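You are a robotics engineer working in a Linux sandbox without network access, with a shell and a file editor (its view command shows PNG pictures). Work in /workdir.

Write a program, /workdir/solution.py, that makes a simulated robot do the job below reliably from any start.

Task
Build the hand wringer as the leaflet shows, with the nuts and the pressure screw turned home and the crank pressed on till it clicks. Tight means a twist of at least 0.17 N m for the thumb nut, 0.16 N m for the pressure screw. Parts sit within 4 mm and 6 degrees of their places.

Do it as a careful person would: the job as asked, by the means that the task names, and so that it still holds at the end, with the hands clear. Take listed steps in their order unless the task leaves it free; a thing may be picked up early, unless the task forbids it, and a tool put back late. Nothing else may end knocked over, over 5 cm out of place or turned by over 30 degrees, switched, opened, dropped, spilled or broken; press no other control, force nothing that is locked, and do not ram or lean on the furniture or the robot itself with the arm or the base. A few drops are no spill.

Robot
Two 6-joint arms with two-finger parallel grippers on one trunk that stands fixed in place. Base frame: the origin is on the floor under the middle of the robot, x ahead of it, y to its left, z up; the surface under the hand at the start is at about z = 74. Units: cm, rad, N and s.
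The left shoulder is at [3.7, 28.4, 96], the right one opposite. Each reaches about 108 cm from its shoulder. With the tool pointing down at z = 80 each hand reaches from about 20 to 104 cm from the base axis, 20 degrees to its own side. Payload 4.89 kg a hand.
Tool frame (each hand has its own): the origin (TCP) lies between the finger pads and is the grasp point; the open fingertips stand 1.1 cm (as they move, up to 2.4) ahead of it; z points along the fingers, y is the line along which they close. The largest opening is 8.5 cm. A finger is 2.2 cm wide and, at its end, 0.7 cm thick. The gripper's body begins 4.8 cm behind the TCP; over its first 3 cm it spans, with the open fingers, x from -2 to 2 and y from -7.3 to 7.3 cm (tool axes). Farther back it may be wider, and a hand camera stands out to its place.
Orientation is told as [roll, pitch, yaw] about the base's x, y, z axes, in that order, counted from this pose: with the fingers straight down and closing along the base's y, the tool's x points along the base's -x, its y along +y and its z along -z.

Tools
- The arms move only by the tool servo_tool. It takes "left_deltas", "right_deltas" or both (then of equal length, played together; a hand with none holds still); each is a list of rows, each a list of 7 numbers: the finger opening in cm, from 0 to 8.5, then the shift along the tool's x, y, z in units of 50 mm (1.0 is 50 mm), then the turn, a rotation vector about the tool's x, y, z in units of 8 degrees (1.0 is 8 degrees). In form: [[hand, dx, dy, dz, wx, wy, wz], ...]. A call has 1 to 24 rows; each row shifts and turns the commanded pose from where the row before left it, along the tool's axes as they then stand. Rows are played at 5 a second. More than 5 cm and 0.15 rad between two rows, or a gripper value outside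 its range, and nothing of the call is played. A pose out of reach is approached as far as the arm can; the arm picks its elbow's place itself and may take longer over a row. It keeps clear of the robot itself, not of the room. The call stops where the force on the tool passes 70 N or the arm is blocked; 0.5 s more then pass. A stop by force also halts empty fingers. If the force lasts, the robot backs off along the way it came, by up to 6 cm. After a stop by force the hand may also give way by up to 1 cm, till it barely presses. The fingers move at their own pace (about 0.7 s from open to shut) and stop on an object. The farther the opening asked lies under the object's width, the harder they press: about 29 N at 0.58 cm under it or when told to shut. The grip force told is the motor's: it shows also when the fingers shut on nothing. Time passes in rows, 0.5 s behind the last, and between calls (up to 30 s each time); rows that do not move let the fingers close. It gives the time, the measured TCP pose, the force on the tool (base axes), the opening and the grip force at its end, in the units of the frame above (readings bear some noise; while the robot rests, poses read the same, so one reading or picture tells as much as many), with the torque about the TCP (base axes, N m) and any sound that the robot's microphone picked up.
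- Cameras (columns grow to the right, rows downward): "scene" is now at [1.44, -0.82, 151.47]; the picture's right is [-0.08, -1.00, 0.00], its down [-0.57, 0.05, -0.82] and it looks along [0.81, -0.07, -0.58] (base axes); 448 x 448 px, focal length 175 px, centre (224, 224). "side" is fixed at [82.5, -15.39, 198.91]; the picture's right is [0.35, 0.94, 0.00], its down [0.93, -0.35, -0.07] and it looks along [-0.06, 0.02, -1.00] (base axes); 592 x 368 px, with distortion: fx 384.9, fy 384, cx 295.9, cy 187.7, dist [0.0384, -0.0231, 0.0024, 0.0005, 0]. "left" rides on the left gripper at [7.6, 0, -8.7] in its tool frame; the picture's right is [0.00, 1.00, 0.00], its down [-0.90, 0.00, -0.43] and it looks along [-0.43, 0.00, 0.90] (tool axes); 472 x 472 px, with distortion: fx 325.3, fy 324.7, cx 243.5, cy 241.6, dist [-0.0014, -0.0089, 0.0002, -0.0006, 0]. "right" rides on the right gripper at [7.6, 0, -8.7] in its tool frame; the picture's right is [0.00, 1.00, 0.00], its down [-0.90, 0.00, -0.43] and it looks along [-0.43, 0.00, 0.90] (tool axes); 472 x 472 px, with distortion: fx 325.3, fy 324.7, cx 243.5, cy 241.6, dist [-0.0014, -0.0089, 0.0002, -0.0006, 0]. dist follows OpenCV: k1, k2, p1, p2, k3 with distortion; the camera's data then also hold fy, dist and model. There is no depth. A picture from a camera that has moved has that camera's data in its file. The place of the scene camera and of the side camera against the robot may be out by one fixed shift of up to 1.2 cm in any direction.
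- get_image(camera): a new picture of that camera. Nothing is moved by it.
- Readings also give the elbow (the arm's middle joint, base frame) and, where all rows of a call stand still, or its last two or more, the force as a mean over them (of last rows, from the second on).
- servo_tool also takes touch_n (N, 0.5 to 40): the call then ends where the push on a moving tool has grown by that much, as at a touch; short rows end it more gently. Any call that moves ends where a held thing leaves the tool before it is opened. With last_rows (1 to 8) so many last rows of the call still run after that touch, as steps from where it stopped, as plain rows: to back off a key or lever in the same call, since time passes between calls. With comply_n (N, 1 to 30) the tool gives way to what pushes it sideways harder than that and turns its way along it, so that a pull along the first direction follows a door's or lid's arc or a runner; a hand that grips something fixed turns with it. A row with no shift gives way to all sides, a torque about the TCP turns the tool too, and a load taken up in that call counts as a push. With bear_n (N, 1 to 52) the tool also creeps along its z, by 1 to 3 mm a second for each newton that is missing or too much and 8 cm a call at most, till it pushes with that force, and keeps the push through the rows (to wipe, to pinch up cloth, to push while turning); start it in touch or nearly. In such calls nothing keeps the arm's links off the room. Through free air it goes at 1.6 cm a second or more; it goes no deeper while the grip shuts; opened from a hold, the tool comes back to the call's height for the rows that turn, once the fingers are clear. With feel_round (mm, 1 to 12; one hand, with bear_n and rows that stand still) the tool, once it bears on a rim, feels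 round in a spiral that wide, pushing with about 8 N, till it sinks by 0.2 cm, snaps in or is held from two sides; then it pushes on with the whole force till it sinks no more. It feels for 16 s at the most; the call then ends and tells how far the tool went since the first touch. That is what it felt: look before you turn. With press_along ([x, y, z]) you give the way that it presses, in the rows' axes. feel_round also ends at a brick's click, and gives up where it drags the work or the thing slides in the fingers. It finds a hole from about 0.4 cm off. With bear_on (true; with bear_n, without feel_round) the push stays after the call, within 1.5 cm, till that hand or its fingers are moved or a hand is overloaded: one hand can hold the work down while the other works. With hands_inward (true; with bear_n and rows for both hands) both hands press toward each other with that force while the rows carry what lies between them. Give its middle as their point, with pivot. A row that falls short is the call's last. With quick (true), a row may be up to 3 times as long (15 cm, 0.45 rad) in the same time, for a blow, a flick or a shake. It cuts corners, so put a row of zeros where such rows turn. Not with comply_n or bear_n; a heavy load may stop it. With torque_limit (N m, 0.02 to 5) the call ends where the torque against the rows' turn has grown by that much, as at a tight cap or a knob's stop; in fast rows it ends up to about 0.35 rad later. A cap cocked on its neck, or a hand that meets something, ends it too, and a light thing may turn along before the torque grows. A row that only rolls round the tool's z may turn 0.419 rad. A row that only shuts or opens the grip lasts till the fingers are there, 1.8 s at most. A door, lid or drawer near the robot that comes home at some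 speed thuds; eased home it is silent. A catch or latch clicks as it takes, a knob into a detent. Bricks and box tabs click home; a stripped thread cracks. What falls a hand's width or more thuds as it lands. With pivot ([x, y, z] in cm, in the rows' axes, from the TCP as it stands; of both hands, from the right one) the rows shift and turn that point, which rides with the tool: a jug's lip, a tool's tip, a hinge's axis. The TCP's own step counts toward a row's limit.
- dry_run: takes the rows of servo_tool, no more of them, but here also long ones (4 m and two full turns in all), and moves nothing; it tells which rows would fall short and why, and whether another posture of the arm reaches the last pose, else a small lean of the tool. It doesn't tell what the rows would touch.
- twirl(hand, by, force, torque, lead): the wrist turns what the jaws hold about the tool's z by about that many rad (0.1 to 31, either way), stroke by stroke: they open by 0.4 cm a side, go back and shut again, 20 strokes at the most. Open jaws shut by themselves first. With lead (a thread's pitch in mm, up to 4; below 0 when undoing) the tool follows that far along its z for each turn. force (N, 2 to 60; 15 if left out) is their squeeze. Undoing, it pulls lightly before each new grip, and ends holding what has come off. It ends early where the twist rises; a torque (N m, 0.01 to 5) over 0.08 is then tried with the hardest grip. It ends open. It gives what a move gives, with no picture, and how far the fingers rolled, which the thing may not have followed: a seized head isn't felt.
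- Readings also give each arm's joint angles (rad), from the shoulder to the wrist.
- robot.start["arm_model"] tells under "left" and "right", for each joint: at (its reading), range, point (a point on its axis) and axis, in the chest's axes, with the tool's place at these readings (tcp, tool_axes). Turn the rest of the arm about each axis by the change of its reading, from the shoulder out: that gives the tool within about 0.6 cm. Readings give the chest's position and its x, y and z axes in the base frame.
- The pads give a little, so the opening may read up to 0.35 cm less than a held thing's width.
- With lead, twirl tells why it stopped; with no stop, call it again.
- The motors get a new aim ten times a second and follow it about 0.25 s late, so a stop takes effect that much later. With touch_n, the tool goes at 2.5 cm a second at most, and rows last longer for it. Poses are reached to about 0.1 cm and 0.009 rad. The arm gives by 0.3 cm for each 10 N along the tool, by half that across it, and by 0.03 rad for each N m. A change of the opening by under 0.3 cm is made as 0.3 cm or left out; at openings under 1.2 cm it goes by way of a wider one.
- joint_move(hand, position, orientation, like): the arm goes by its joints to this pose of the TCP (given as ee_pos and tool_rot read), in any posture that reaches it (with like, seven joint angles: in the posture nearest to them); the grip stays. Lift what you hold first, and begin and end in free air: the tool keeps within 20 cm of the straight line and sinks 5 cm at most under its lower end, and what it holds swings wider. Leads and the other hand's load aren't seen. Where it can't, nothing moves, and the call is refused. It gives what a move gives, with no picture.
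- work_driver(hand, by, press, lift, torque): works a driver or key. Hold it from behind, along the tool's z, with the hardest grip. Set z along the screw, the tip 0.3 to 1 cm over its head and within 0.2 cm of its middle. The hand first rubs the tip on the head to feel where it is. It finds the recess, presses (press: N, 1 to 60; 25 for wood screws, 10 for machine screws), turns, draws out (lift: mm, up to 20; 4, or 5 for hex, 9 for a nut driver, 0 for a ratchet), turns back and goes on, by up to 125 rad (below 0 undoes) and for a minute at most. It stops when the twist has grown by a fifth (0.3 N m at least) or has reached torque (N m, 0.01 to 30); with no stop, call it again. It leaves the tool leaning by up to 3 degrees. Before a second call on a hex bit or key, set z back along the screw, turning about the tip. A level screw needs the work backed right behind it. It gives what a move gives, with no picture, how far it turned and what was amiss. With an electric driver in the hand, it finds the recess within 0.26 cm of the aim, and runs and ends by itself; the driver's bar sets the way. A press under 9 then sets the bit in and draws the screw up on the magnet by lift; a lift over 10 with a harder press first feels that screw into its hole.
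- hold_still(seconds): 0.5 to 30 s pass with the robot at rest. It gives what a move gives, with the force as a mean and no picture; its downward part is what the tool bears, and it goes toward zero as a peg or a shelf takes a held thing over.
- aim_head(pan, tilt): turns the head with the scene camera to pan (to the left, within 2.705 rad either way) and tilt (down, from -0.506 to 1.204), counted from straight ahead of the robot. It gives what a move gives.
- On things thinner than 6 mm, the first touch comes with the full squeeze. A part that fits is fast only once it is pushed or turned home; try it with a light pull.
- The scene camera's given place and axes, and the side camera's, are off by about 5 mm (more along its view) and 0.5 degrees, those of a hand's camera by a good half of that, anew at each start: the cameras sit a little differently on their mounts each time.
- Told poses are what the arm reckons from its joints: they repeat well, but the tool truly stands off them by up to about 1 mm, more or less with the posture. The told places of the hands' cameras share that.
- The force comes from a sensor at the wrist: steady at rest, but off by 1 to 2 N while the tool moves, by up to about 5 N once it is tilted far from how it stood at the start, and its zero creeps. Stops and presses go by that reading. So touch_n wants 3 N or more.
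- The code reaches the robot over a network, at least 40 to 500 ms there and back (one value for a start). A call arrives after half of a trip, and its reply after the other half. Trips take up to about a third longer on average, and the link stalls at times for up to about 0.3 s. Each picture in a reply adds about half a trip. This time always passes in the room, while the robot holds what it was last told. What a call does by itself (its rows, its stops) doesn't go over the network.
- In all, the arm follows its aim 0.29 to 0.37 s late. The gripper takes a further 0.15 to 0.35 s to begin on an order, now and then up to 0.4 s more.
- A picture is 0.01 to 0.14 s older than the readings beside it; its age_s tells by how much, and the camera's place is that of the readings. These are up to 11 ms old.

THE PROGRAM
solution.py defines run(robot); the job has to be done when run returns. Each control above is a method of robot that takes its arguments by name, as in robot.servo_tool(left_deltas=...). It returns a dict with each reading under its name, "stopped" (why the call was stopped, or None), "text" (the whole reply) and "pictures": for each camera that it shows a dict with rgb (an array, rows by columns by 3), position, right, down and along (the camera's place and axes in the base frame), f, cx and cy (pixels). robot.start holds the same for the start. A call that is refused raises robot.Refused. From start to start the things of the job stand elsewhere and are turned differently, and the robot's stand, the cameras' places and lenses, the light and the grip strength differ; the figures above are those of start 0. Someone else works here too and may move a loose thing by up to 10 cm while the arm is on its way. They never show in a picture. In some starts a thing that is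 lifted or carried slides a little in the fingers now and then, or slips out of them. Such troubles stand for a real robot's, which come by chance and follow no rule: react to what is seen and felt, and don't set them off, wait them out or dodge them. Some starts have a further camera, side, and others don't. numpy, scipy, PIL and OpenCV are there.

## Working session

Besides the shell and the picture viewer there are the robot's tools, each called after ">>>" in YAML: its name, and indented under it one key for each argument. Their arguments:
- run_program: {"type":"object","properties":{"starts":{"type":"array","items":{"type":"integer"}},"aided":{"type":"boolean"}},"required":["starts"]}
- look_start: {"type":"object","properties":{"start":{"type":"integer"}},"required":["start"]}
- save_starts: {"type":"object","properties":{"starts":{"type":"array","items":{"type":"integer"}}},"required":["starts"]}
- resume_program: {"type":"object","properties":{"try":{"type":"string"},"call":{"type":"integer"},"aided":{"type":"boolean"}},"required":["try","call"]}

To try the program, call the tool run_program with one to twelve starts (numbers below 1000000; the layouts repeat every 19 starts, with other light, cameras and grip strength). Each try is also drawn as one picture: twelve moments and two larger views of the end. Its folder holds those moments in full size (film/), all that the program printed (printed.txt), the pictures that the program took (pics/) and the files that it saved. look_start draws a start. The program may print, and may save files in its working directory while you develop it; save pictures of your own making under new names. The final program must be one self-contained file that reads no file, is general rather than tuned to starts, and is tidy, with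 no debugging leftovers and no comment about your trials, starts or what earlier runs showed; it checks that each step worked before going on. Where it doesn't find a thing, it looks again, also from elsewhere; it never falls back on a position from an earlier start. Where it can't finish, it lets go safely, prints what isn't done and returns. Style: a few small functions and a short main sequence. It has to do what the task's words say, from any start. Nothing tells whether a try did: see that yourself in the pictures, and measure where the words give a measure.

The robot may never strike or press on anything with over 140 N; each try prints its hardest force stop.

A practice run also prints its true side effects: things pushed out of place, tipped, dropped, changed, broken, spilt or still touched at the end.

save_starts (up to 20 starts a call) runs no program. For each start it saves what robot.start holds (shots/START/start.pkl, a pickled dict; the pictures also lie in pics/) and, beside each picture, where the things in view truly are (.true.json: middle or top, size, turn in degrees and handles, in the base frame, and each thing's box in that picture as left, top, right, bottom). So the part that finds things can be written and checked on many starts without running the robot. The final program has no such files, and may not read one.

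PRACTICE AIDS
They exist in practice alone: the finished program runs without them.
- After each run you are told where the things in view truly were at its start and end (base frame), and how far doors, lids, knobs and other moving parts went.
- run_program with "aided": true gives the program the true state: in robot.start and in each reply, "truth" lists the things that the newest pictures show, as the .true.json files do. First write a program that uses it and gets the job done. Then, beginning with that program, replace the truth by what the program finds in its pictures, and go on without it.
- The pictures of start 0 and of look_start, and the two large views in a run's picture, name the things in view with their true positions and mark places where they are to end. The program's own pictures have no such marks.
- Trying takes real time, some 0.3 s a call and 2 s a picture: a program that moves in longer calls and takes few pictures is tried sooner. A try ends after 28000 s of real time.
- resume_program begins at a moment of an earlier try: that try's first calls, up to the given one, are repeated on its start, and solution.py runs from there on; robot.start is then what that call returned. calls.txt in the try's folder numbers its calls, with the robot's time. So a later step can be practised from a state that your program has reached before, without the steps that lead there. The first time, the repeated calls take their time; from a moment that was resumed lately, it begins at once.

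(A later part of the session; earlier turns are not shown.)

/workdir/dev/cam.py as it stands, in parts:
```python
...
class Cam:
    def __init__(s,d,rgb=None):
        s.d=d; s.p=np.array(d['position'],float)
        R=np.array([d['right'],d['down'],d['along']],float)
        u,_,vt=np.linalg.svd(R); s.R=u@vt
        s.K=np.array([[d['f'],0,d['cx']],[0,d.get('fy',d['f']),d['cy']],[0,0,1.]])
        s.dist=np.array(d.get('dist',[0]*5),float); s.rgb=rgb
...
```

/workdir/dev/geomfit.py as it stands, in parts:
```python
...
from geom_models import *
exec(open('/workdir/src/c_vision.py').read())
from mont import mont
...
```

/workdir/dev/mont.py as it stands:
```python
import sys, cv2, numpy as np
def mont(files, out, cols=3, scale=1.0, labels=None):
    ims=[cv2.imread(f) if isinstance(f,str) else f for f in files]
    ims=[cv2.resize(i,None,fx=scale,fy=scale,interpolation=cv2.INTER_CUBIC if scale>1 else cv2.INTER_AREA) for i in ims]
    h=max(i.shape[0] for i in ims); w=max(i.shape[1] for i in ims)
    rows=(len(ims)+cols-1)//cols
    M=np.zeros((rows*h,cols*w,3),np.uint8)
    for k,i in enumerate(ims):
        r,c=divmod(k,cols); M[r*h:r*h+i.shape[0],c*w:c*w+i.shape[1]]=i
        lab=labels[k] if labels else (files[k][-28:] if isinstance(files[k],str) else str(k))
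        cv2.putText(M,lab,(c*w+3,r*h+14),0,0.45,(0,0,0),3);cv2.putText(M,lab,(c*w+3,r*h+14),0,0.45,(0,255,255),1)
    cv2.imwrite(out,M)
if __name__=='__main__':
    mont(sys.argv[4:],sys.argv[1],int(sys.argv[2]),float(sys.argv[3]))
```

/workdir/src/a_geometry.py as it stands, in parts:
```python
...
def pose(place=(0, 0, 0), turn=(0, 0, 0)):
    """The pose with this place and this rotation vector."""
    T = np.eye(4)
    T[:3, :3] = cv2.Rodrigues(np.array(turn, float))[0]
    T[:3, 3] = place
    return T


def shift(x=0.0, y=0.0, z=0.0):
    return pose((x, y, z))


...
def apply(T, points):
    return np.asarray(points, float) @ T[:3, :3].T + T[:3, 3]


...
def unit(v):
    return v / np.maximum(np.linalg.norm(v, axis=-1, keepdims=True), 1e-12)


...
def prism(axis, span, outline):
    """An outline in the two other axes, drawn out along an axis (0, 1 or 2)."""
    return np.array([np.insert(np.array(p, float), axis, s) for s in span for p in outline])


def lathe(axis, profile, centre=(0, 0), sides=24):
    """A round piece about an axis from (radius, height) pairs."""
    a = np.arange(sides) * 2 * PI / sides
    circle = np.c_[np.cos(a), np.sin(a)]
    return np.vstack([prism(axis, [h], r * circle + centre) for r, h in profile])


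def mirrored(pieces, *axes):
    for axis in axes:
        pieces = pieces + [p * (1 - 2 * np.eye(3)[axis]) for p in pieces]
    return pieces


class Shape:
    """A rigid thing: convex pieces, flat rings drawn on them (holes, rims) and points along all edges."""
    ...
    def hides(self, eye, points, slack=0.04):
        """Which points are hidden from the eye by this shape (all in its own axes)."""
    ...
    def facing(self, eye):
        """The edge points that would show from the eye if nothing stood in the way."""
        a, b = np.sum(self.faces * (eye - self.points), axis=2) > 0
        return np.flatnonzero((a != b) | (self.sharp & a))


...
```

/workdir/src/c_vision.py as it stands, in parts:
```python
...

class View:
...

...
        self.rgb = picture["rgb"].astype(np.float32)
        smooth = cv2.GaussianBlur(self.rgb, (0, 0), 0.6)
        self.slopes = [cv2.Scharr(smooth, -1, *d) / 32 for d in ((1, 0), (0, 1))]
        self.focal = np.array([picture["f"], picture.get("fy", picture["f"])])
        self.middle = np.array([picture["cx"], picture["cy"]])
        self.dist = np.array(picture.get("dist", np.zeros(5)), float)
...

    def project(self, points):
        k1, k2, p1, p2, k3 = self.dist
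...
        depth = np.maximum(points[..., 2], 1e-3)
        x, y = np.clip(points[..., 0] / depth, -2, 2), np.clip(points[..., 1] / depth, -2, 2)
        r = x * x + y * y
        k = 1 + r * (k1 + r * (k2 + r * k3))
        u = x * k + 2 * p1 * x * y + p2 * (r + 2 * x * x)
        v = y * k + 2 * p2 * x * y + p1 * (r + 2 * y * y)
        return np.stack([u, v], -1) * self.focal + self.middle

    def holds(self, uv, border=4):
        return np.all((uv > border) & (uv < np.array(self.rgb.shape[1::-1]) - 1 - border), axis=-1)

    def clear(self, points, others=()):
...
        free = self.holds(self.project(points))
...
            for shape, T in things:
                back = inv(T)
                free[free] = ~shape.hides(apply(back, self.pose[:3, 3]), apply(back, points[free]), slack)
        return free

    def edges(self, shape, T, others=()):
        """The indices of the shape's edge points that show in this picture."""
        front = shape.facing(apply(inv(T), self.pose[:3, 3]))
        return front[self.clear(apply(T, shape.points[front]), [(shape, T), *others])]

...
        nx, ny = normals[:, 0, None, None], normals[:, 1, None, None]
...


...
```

View /workdir/dev/tmp/b.png

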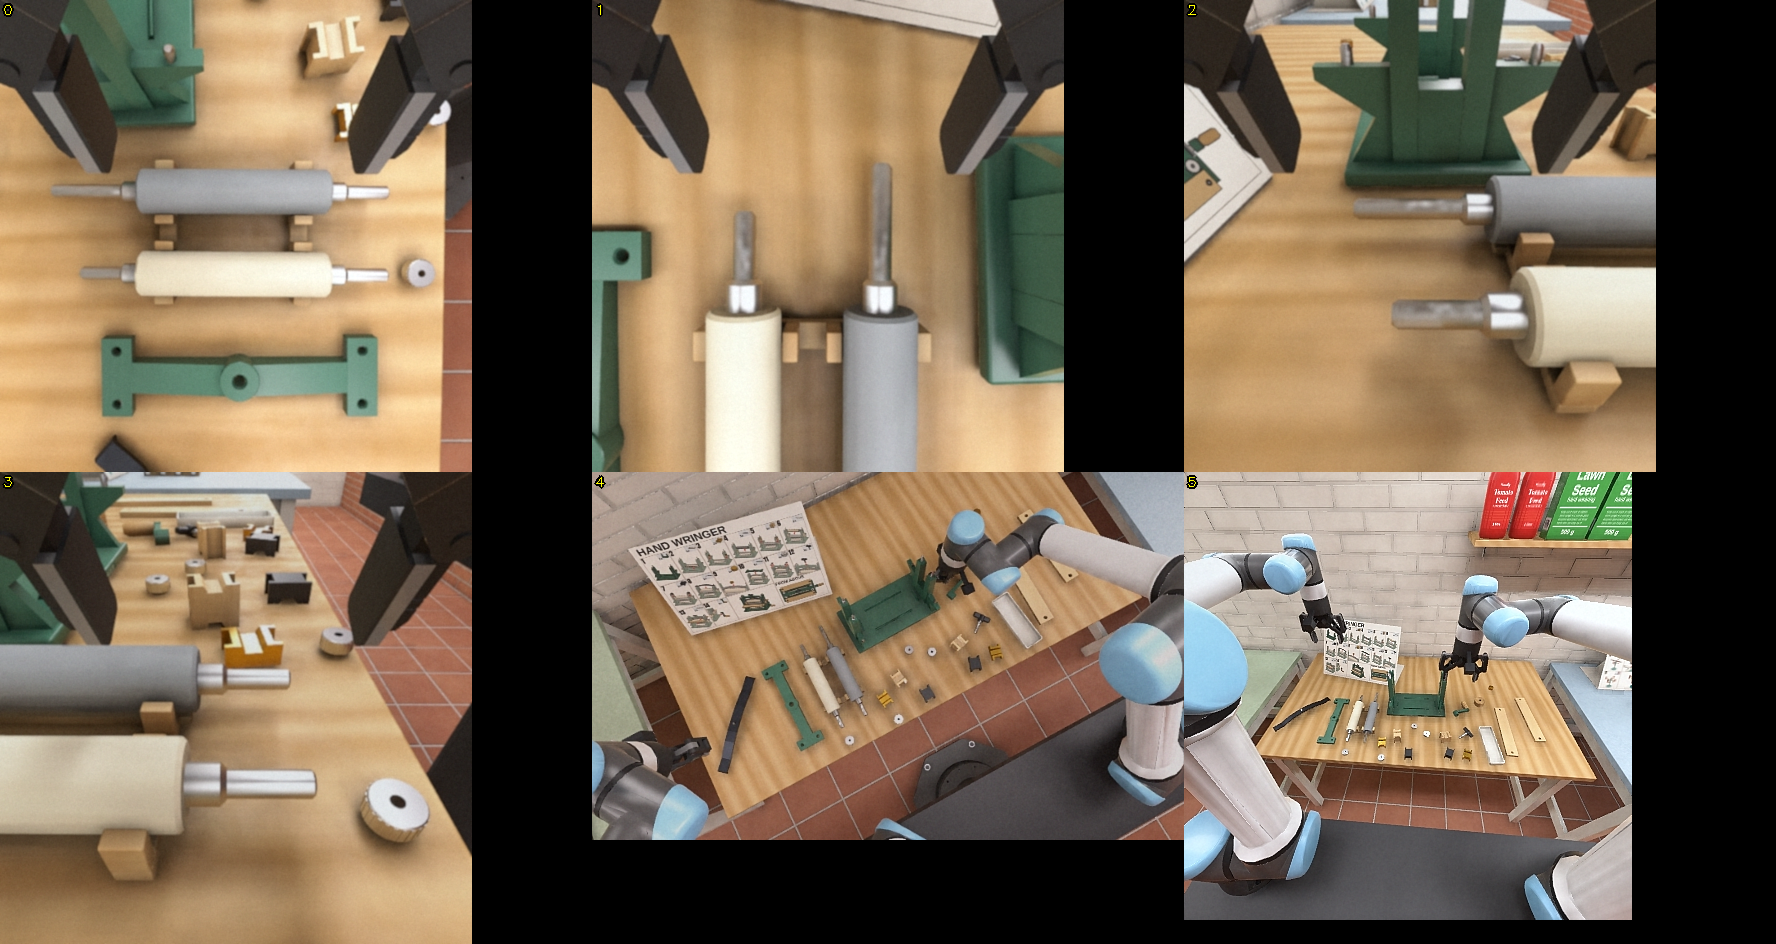

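```bash
cd /workdir && cat > src/b_parts.py <<'E'


# ---------------------------------------------------------------- the shapes of the parts and of the hand
# A part's axes are the frame's once it is fitted: x toward the crank, y to the back, z up.

def ring(axis, radius, height, centre=(0, 0)):
    return lathe(axis, [(radius, height)], centre)


def frame_shape():
    post = np.vstack([box((10.2, 12.2), (1.55, 3.35), (1.45, 18.78)), box((10.4, 12.0), (1.75, 3.15), (19.18,))])
    stud = lathe(2, [(0.29, 19.18), (0.29, 21.8)], (11.2, 2.45), 12)
    bracket = prism(0, (10.6, 11.8), [(3.35, 8.25), (8.3, 8.25), (8.3, 7.47), (3.35, 4.2)])
    gusset = prism(0, (10.6, 11.8), [(3.35, 1.45), (6.57, 1.45), (3.35, 6.9)])
    pin = lathe(2, [(0.33, 8.25), (0.33, 9.46)], (11.2, 6.2), 12)
    sill = box((10.2, 12.2), (-1.55, 1.55), (1.45, 6.9))
    side_rib = prism(0, (-6.05, 6.05), [(2.9, 1.45), (3.29, 1.45), (3.29, 2.07)])
    end_rib = prism(1, (-1.78, 1.78), [(8.6, 1.45), (9.24, 1.45), (9.24, 2.07)])
    base = box((-13.5, 13.5), (-7, 7), (0.42, 1.45))
    return Shape([base] + mirrored([post, stud, bracket, gusset, pin], 0, 1)
                 + mirrored([sill, end_rib], 0) + mirrored([side_rib], 1))


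def bearing_shape(height, groove_over, groove_under):
    low, high = 0.6 * groove_under, height - 0.6 * groove_over
    cheek = [(1.5, 0), (1.5, height), (0.63 + 0.3 * groove_over, height), (0.63, high + 0.17 * groove_over),
             (0.63, low - 0.2 * groove_under), (0.63 + 0.3 * groove_under, 0)]
    return Shape([box((-1.46, 1.46), (-0.63, 0.63), (low, high))] + mirrored([prism(0, (-1.46, 1.46), cheek)], 1)
                 + mirrored([box((1.05, 1.46), (1.5, 2.1), (0, height))], 0, 1), step=0.15)


def pan_shape():
    def rim(a, b, r, z):
        turns = [(k * PI / 2 + t, k) for k in range(4) for t in np.linspace(0, PI / 2, 5)]
        return np.array([((a - r) * (1, -1, -1, 1)[k] + r * np.cos(t), (b - r) * (1, 1, -1, -1)[k] + r * np.sin(t), z)
                         for t, k in turns])
    return Shape([np.vstack([rim(8.5, 2.8, 0.55, 1.8), rim(8.38, 2.69, 0.55, 0)])], [rim(8.22, 2.52, 0.35, 1.8)])


def roller_shape(crank_end):
    return Shape([lathe(0, [(1.75, -8), (1.9, -7.85), (1.9, 7.85), (1.75, 8)]), lathe(0, [(0.83, -9.6), (0.83, 9.6)]),
                  lathe(0, [(0.55, -13.1), (0.55, crank_end)])])


def spring_shape():
    back = [(0, 2.6), (2.2, 2.6), (5.0, 2.27), (7.46, 1.68), (9.6, 1.0), (13.13, 1.0)]
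    leaf = [prism(1, (-1.3, 1.3), [a, b, (b[0], b[1] - 0.48), (a[0], a[1] - 0.48)]) for a, b in zip(back, back[1:])]
    hook = prism(1, (-1.3, 1.3), [(13.13, 1.0), (13.38, 0.7), (13.38, 0), (13.15, 0), (13.1, 0.52)])
    return Shape(mirrored(leaf + [hook], 0) + [lathe(2, [(0.3, 2.6), (0.3, 3.2)], sides=12)])


def bridge_shape():
    arm = prism(1, (-1.4, 1.4), [(0, 0), (0, 1.85), (9.8, 1.2), (9.8, 0)])
    return Shape(mirrored([box((9.8, 12.6), (-3.6, 3.6), (0, 1.2)), arm], 0) + [lathe(2, [(1.8, 0), (1.8, 2.0)])],
                 mirrored([ring(2, 0.44, 1.2, (11.2, 2.45))], 0, 1) + [ring(2, 0.69, 2.0)])


def board_shape():
    return Shape([box((-12.4, 12.4), (-2.2, 2.2), (0, 1.1))], mirrored([ring(2, 0.57, 1.1, (11.2, 0))], 0))


def nut_shape():
    return Shape([lathe(2, [(1.22, 0.4), (1.22, 1.5)]), lathe(2, [(0.97, 0), (0.97, 0.4)])], [ring(2, 0.3, 1.5)], 0.15)


def screw_shape():
    return Shape([box((-2.5, 2.5), (-0.39, 0.39), (4.23, 5.67)), lathe(2, [(0.89, 3.74), (0.89, 5.49)]),
                  lathe(2, [(0.47, 0), (0.47, 3.74)], sides=12)], step=0.15)


def crank_shape():
    handle = lathe(0, [(0.85, 0.5), (1.09, 1.45), (1.09, 4.65), (0.64, 5.5)], (0, -6))
    return Shape([lathe(0, [(1.05, -1.7), (1.05, 0.5)]), box((-0.5, 0.5), (-0.6, 0.6), (-6, 0)),
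                  lathe(0, [(0.89, -0.5), (0.89, 0.5)], (0, -6)), handle], [ring(0, 0.77, -1.7)], 0.15)


def knuckle(opening):
    """The y and z of a finger's knuckle in the tool's axes."""
    out = opening / 2 - 0.57
    return 1.32 + out, np.sqrt(5.749 ** 2 - out ** 2) - 7.75


def fingertip(opening):
    """How far the fingertips stand ahead of the TCP."""
    return knuckle(opening)[1] + 4.45


@functools.lru_cache(maxsize=None)
def hand_shape(opening, camera=True):
    y, z = knuckle(opening)
    pad = box((-1.1, 1.1), (opening / 2, opening / 2 + 0.8), (z + 0.7, z + 4.45))
    finger = prism(0, (-1.35, 1.35), [(y - 0.6, z - 0.5), (y - 0.55, z + 0.7), (y, z + 3.2), (y + 0.55, z + 3.0),
                                      (y + 2.4, z - 0.3), (y + 2.3, z - 1.2)])
    links = prism(0, (-1.95, 1.95), [(0.7, -7.8), (y - 0.6, z + 0.2), (y, z + 0.6), (y + 0.6, z + 0.2),
                                     (y + 2.4, z - 0.6), (6.8, -6.4), (6.8, -9.2), (3, -9.2)])
    body = [box((-3, 3), (-3.9, 3.9), (-9, -6.4)), lathe(2, [(4, -20), (4, -9)], sides=8)]
    return Shape(mirrored([pad, finger, links], 1) + body + camera * [box((3, 9.6), (-2.2, 2.2), (-12.5, -7.7))],
                 step=0.5)


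def pads_shape(opening):
    """Just those edges of the two pads that the hand's camera sees sharply."""
    y, z = opening / 2, knuckle(opening)[1] + 0.7
    pads = Shape(mirrored([box((-1.1, 1.1), (y + 0.15, y + 0.66), (z, z + 3.41)),
                           box((-1.1, 1.1), (y, y + 0.15), (z, z + 3.76))], 1), step=0.1)
    side, ahead = np.abs(pads.points[:, 1]) - y, pads.points[:, 2] - z
    strip = (side > 0.14) & (pads.points[:, 0] > 1.09) & (ahead < 3.42)
    far_edge = (side < 0.01) & (pads.points[:, 0] < -1.09) & (ahead > 0.1) & (ahead < 3.1)
    tip = (side < 0.01) & (np.abs(pads.points[:, 0]) < 0.55) & (ahead > 3.7)
    pads.length = pads.length * (strip | far_edge | tip)
    return pads
E
python3 - <<'E'
s=open('/workdir/src/c_vision.py').read()
head=s[:s.index('class View')]
s=head+'''class View:
    """A picture, the pose of its camera, and the shapes of the hand that took it."""

    def __init__(self, picture, camera, blockers=()):
        self.rgb = picture["rgb"].astype(np.float32)
        smooth = cv2.GaussianBlur(self.rgb, (0, 0), 0.6)
        self.slopes = [cv2.Scharr(smooth, -1, *d) / 32 for d in ((1, 0), (0, 1))]
        self.focal = np.array([picture["f"], picture.get("fy", picture["f"])])
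        self.middle = np.array([picture["cx"], picture["cy"]])
        self.dist = np.array(picture.get("dist", np.zeros(5)), float)
        self.pose, self.blockers = camera, list(blockers)

    def project(self, points):
        k1, k2, p1, p2, k3 = self.dist
        points = apply(inv(self.pose), points)
        depth = np.maximum(points[..., 2], 1e-3)
        x, y = np.clip(points[..., 0] / depth, -2, 2), np.clip(points[..., 1] / depth, -2, 2)
        r = x * x + y * y
        k = 1 + r * (k1 + r * (k2 + r * k3))
        u = x * k + 2 * p1 * x * y + p2 * (r + 2 * x * x)
        v = y * k + 2 * p2 * x * y + p1 * (r + 2 * y * y)
        return np.stack([u, v], -1) * self.focal + self.middle

    def holds(self, uv, border=4):
        return np.all((uv > border) & (uv < np.array(self.rgb.shape[1::-1]) - 1 - border), axis=-1)

    def clear(self, points, others=()):
        """Which points are in the picture and hidden neither by the hand nor by the others."""
        free = self.holds(self.project(points))
        for things, slack in ((self.blockers, -0.05), (others, 0.04)):
            for shape, T in things:
                back = inv(T)
                free[free] = ~shape.hides(apply(back, self.pose[:3, 3]), apply(back, points[free]), slack)
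        return free

    def edges(self, shape, T, others=()):
        """The indices of the shape's edge points that show in this picture."""
        front = shape.facing(apply(inv(T), self.pose[:3, 3]))
        return front[self.clear(apply(T, shape.points[front]), [(shape, T), *others])]

    def profiles(self, uv, normals, steps):
        """At steps along each normal: the colour slope across the edge, and how clear an edge that is (0 to 1)."""
        places = (uv[:, None] + steps[:, None] * normals[:, None]).astype(np.float32)
        gx, gy = (cv2.remap(g, places, None, cv2.INTER_CUBIC) for g in self.slopes)
        nx, ny = normals[:, 0, None, None], normals[:, 1, None, None]
        across = np.linalg.norm(gx * nx + gy * ny, axis=2)
        clearness = np.clip(across - np.linalg.norm(gy * nx - gx * ny, axis=2) - 1.2, 0, None)
        return across, clearness / (clearness + 6)


class Outline:
    """The edges of a shape as one picture should show them."""

    def __init__(self, view, shape, T, seen):
        self.view, self.points = view, apply(T, shape.points[seen])
        self.uv = view.project(self.points)
        run = (view.project(self.points + 0.01 * shape.along[seen] @ T[:3, :3].T) - self.uv) / 0.01
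        self.normals = unit(run[:, ::-1] * (1, -1))
        self.weights = np.minimum(np.linalg.norm(run, axis=1) * shape.length[seen], 6) / 6

    def levers(self, axes):
        """How far each edge moves in the picture per shift and turn of the shape in these axes."""
        moves = [(self.view.project(self.points + 0.01 * a) - self.uv) / 0.01 for a in axes[:3, :3].T]
        slide = np.stack([np.sum(m * self.normals, 1) for m in moves], 1)
        return np.hstack([slide, np.cross(apply(inv(axes), self.points), slide)])

    def ridges(self, reach):
        """Steps along the normals, the clearness of the edges that peak there, and their exact offsets."""
        steps = np.arange(-reach - 0.5, reach + 0.6, 0.5)
        across, clearness = self.view.profiles(self.uv, self.normals, steps)
        left, mid, right = across[:, :-2], across[:, 1:-1], across[:, 2:]
        fine = np.clip(0.25 * (right - left) / np.maximum(2 * mid - left - right, 1e-6), -0.25, 0.25)
        return clearness[:, 1:-1] * ((mid >= left) & (mid > right)), steps[1:-1] + fine

    def nearest(self, reach):
        """For each point the offset of the likeliest true edge, and that edge's clearness."""
        clearness, offsets = self.ridges(reach)
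        best = np.arange(len(offsets)), np.argmax(clearness * np.exp(-0.5 * (offsets / reach) ** 2), axis=1)
        return offsets[best], clearness[best]


SAMPLES = np.random.default_rng(0).normal(size=(3000, 6))


def rough_steps(outlines, axes, spread, count):
    """The few shifts and turns within the spread that lay the outlines best onto edges."""
    levers = np.vstack([o.levers(axes) for o in outlines])
    weights = np.concatenate([o.weights for o in outlines])
    swing = np.sqrt(np.average(np.square(levers) @ np.square(spread), weights=weights))
    reach = int(np.clip(3 * swing, 4, 40))
    ridges = np.vstack([o.ridges(reach)[0] for o in outlines]).astype(np.float32)
    some = slice(None, None, 1 + len(weights) // 400)
    levers, weights, ridges = levers[some], weights[some] / weights[some].sum(), ridges[some]

    def merits(steps, blur):
        soft = cv2.GaussianBlur(cv2.dilate(ridges, np.ones((1, 1 + 2 * int(blur)))), (0, 1), blur, sigmaY=0.01)
        at = np.clip(np.round(2 * (steps @ levers.T + reach)).astype(int), 0, soft.shape[1] - 1)
        return soft[np.arange(len(soft)), at] @ weights * np.exp(-0.01 * np.sum(np.square(steps / spread), 1))

    steps = 1.2 * SAMPLES * spread
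    steps = steps[np.argsort(-merits(steps, max(2.0, 0.4 * swing)))[:4 * count]]
    for scale in 0.3, 0.15, 0.07:
        tries = steps[:, None] + scale * SAMPLES[:150] * spread
        found = merits(tries.reshape(-1, 6), max(1.5, scale * swing)).reshape(len(steps), -1)
        steps = tries[np.arange(len(steps)), found.argmax(1)]
    chosen = []
    for step in steps[np.argsort(-found.max(1))]:
        if all(np.sqrt(np.square(levers @ (step - other)) @ weights) > 1.2 for other in chosen):
            chosen.append(step)
    return chosen[:count]


class Fit:
    """Moves a shape till its edges lie on those in the pictures.

    `sights` are (view, shape) pairs, `T` is where the shape should be, and `spread` tells how far it may be
    from there, as a shift and a turn in `axes`. Gives `pose`, `score` (0 to 1) and `evidence` (edge length).
    """

    def __init__(self, sights, T, axes, spread, others=(), tries=3):
        self.start, self.axes, self.spread, self.others = T, axes, np.maximum(spread, 1e-5), others
        self.pose, self.score, self.evidence, self.step = T, 0.0, 0.0, np.zeros(6)
        self.sights = self.in_sight(sights, T)
        if not self.sights:
            return
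        steps = rough_steps(self.outlines(self.step), axes, self.spread, tries)
        self.step = max((self.refine(step, (2.5, 2, 1.5)) for step in steps), key=self.merit)
        self.sights = self.in_sight(sights, self.moved(self.step))
        if self.sights:
            self.step = self.refine(self.step, (2, 1.5, 1.5))
            self.pose = self.moved(self.step)
            self.score, self.evidence = agreement(self.outlines(self.step))

    def in_sight(self, sights, T):
        seen = [(view, shape, view.edges(shape, T, self.others)) for view, shape in sights]
        return [(view, shape, edges) for view, shape, edges in seen if np.count_nonzero(shape.length[edges]) >= 12]

    def moved(self, step):
        return self.axes @ pose(step[:3], step[3:]) @ inv(self.axes) @ self.start

    def outlines(self, step):
        return [Outline(view, shape, self.moved(step), seen) for view, shape, seen in self.sights]

    def merit(self, step):
        return agreement(self.outlines(step))[0] * np.exp(-0.01 * np.sum(np.square(step / self.spread)))

    def refine(self, step, reaches):
        for reach in reaches:
            matrix, pull = np.diag(self.spread ** -2), -step / self.spread ** 2
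            for outline in self.outlines(step):
                offsets, clearness = outline.nearest(reach)
                weights = 3 * outline.weights * clearness / (1 + (offsets / (0.4 * reach)) ** 2) ** 2
                levers = outline.levers(self.axes)
                matrix, pull = matrix + levers.T * weights @ levers, pull + levers.T @ (weights * offsets)
            step = step + np.linalg.solve(matrix, pull)
        return step


def agreement(outlines):
    """The share of the outlines that lies on clear edges, and their length."""
    hits = [o.weights @ (c * np.exp(-0.5 * (d / 0.7) ** 2)) for o in outlines for d, c in [o.nearest(1.5)]]
    length = sum(o.weights.sum() for o in outlines)
    return sum(hits) / max(length, 1e-6), length
'''
open('/workdir/src/c_vision.py','w').write(s)
E
cat > dev/lib.py <<'E'
"loads src/*.py into this namespace + dev helpers"
import glob,json,sys,pickle,time,os
sys.path.insert(0,'/workdir/dev')
for _f in sorted(glob.glob('/workdir/src/*.py')): exec(compile(open(_f).read(),_f,'exec'))
from mont import mont
def load(path):
    path=path.replace('.png','')
    d=json.load(open(path+'.json')); d['rgb']=cv2.imread(path+'.png')[:,:,::-1].copy(); return d
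def told(p):
    T=shift(*p['position']);T[:3,:3]=Rotation.from_matrix(np.array([p[k] for k in ('right','down','along')]).T).as_matrix();return T
def draw(view,items,s=4,pad=14,others=(),size=600,crop=True):
    "items: [(shape,T)]"
    uvs=[view.project(apply(T,sh.points[[k for k in view.edges(sh,T,others) if sh.length[k]>0]])).reshape(-1,2) for sh,T in items]
    uv=np.vstack(uvs) if uvs else np.zeros((0,2))
    H,W=view.rgb.shape[:2]
    lo,hi=(np.maximum(uv.min(0)-pad,0).astype(int),np.minimum(uv.max(0)+pad,(W-1,H-1)).astype(int)) if crop and len(uv) else (np.zeros(2,int),np.array((W,H)))
    s=min(s,size/max(hi-lo))
    im=cv2.resize(view.rgb[lo[1]:hi[1],lo[0]:hi[0],::-1].astype(np.uint8),None,fx=s,fy=s,interpolation=cv2.INTER_CUBIC)
    for uv,c in zip(uvs,[(255,0,255),(255,255,0),(0,0,255),(0,255,0),(255,0,0)]*9):
        for p in (uv-lo+.5)*s-.5: cv2.circle(im,tuple(np.round(p*8).astype(int)),5,c,-1,cv2.LINE_AA,3)
    return cv2.rotate(im,cv2.ROTATE_180)
def at(x,y,z,deg): return pose((x,y,z),(0,0,np.radians(deg)))
def fmt(T): return '%s %s'%(T[:3,3].round(2),np.degrees(Rotation.from_matrix(T[:3,:3]).as_euler('xyz')).round(1))
E
cat > dev/t5.py <<'E'
from lib import *
CAM=np.eye(4);CAM[:3,3]=[7.6,0,-8.7];CAM[:3,:3]=np.array([[0,1,0],[-0.9032,0,-0.4293],[-0.4293,0,0.9032]]).T
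fs=sorted(glob.glob('/workdir/runs/006_start1/pics/0[4-6]*_right.png'));ws=(8.52,7.04,5.53,4.05,3.04,2.04,1.04)
def cal(fs,ws):
    t=time.time()
    S=[(View(load(f),CAM),pads_shape(w)) for f,w in zip(fs,ws)]
    f=Fit(S,np.eye(4),CAM,[.2,.2,.3,.005,.005,.005])
    print(f.step.round(4),round(f.score,3),round(f.evidence),round(time.time()-t,2),f.pose[:3,3].round(3))
    return f,S
f,S=cal(fs,ws)
cal(fs[0:7:2],ws[0:7:2]);cal(fs[0:7:4],ws[0:7:4]);cal(fs[:1],ws);cal(fs[4:5],ws[4:])
ims=[draw(S[0][0],[(S[0][1],f.pose)],size=1400)]
for n in range(19):
  for h in ('left','right')[:1+(n<3)]:
    f,S=cal([f'/workdir/shots/{n}/pics/000_{h}.png'],[8.53])
ims.append(draw(S[0][0],[(S[0][1],f.pose)],size=1400))
v=S[0][0];ims.append(draw(v,[(hand_shape(8.5,False),f.pose)],size=1400))
mont(ims,'tmp/a.png',1)
E
cd dev && python3 t5.py
```

```text
[ 0.0108  0.0346  0.2173 -0.0013 -0.0049  0.0072] 0.83 439 0.47 [-0.136 -0.067  0.172]
[ 0.0062  0.0367  0.2086 -0.001  -0.0046  0.0071] 0.829 254 0.25 [-0.132 -0.067  0.166]
[-0.0042  0.038   0.2089 -0.0009 -0.0038  0.0067] 0.836 134 0.12 [-0.132 -0.068  0.166]
[-0.0268  0.0405  0.2063 -0.0006 -0.0022  0.006 ] 0.837 76 0.08 [-0.131 -0.07   0.165]
[-0.0134  0.0374  0.2157 -0.0009 -0.0034  0.0055] 0.829 58 0.06 [-0.134 -0.068  0.173]
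[ 0.0934 -0.287  -0.4974 -0.0022 -0.0005 -0.0055] 0.761 82 0.08 [ 0.453  0.105 -0.342]
[-0.0634  0.129   0.0682 -0.0025 -0.0018  0.0032] 0.732 78 0.06 [-0.168 -0.094 -0.012]
[-0.1121  0.0452 -0.3734 -0.0035 -0.0024  0.0032] 0.783 82 0.07 [ 0.089 -0.149 -0.383]
[-0.0408  0.0537  0.219   0.0008 -0.0016  0.0051] 0.816 76 0.07 [-0.136 -0.074  0.181]
[-0.0365 -0.0157 -0.4261  0.0007  0.002   0.0018] 0.809 82 0.07 [ 0.202 -0.02  -0.372]
[-0.2114  0.1414  0.4144  0.0011 -0.0035 -0.0037] 0.834 74 0.07 [-0.297 -0.239  0.322]
[ 0.3702 -0.2191 -0.1304  0.0017 -0.0015  0.0008] 0.786 78 0.06 [ 0.268  0.351 -0.01 ]
[-2.207e-01 -3.250e-01  7.930e-02 -1.700e-03 -3.000e-04  1.000e-03] 0.8 75 0.06 [ 0.245 -0.227  0.199]
[ 0.274  -0.1653  0.3342 -0.0006 -0.0004 -0.0041] 0.788 73 0.07 [0.    0.283 0.369]
[ 0.2009  0.105  -0.2887 -0.0005 -0.0011 -0.0011] 0.8 81 0.06 [ 0.025  0.192 -0.309]
[-0.0431  0.2441 -0.2308  0.001   0.0014  0.0004] 0.711 81 0.07 [-0.113 -0.029 -0.305]
[-0.1525  0.0784  0.1973 -0.0012 -0.0026 -0.0012] 0.82 76 0.05 [-0.166 -0.178  0.136]
[-0.0686 -0.0601  0.1552 -0.0045  0.      0.0052] 0.758 76 0.05 [-0.052 -0.084  0.132]
[-0.085  -0.3484 -0.0335  0.0023 -0.0004 -0.0035] 0.758 76 0.06 [ 0.349 -0.078  0.138]
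[ 5.280e-02 -1.166e-01 -1.587e-01 -1.000e-04 -1.600e-03 -5.000e-04] 0.794 79 0.05 [ 0.172  0.036 -0.093]
[-3.210e-02 -1.180e-02 -4.512e-01 -3.300e-03 -3.200e-03  4.000e-04] 0.725 83 0.07 [ 0.175 -0.069 -0.427]
[ 0.2086 -0.1633 -0.0386 -0.002   0.0037  0.0006] 0.724 77 0.06 [0.146 0.248 0.02 ]
[-0.0331  0.0815  0.7633 -0.001  -0.0027 -0.0049] 0.807 70 0.07 [-0.411 -0.047  0.647]
[-0.0435 -0.0457  0.0289  0.0036 -0.0008  0.0005] 0.81 77 0.05 [ 0.06  -0.054  0.074]
[ 7.220e-02 -2.503e-01 -3.481e-01 -2.000e-04 -1.000e-03  2.700e-03] 0.772 80 0.06 [ 0.373  0.052 -0.208]
[ 0.0941  0.1126  0.0985  0.0008  0.0005 -0.    ] 0.823 77 0.06 [-0.137  0.1    0.047]
[-0.181   0.2059  0.1598 -0.0024 -0.0005  0.0029] 0.75 77 0.05 [-0.276 -0.196  0.038]
```

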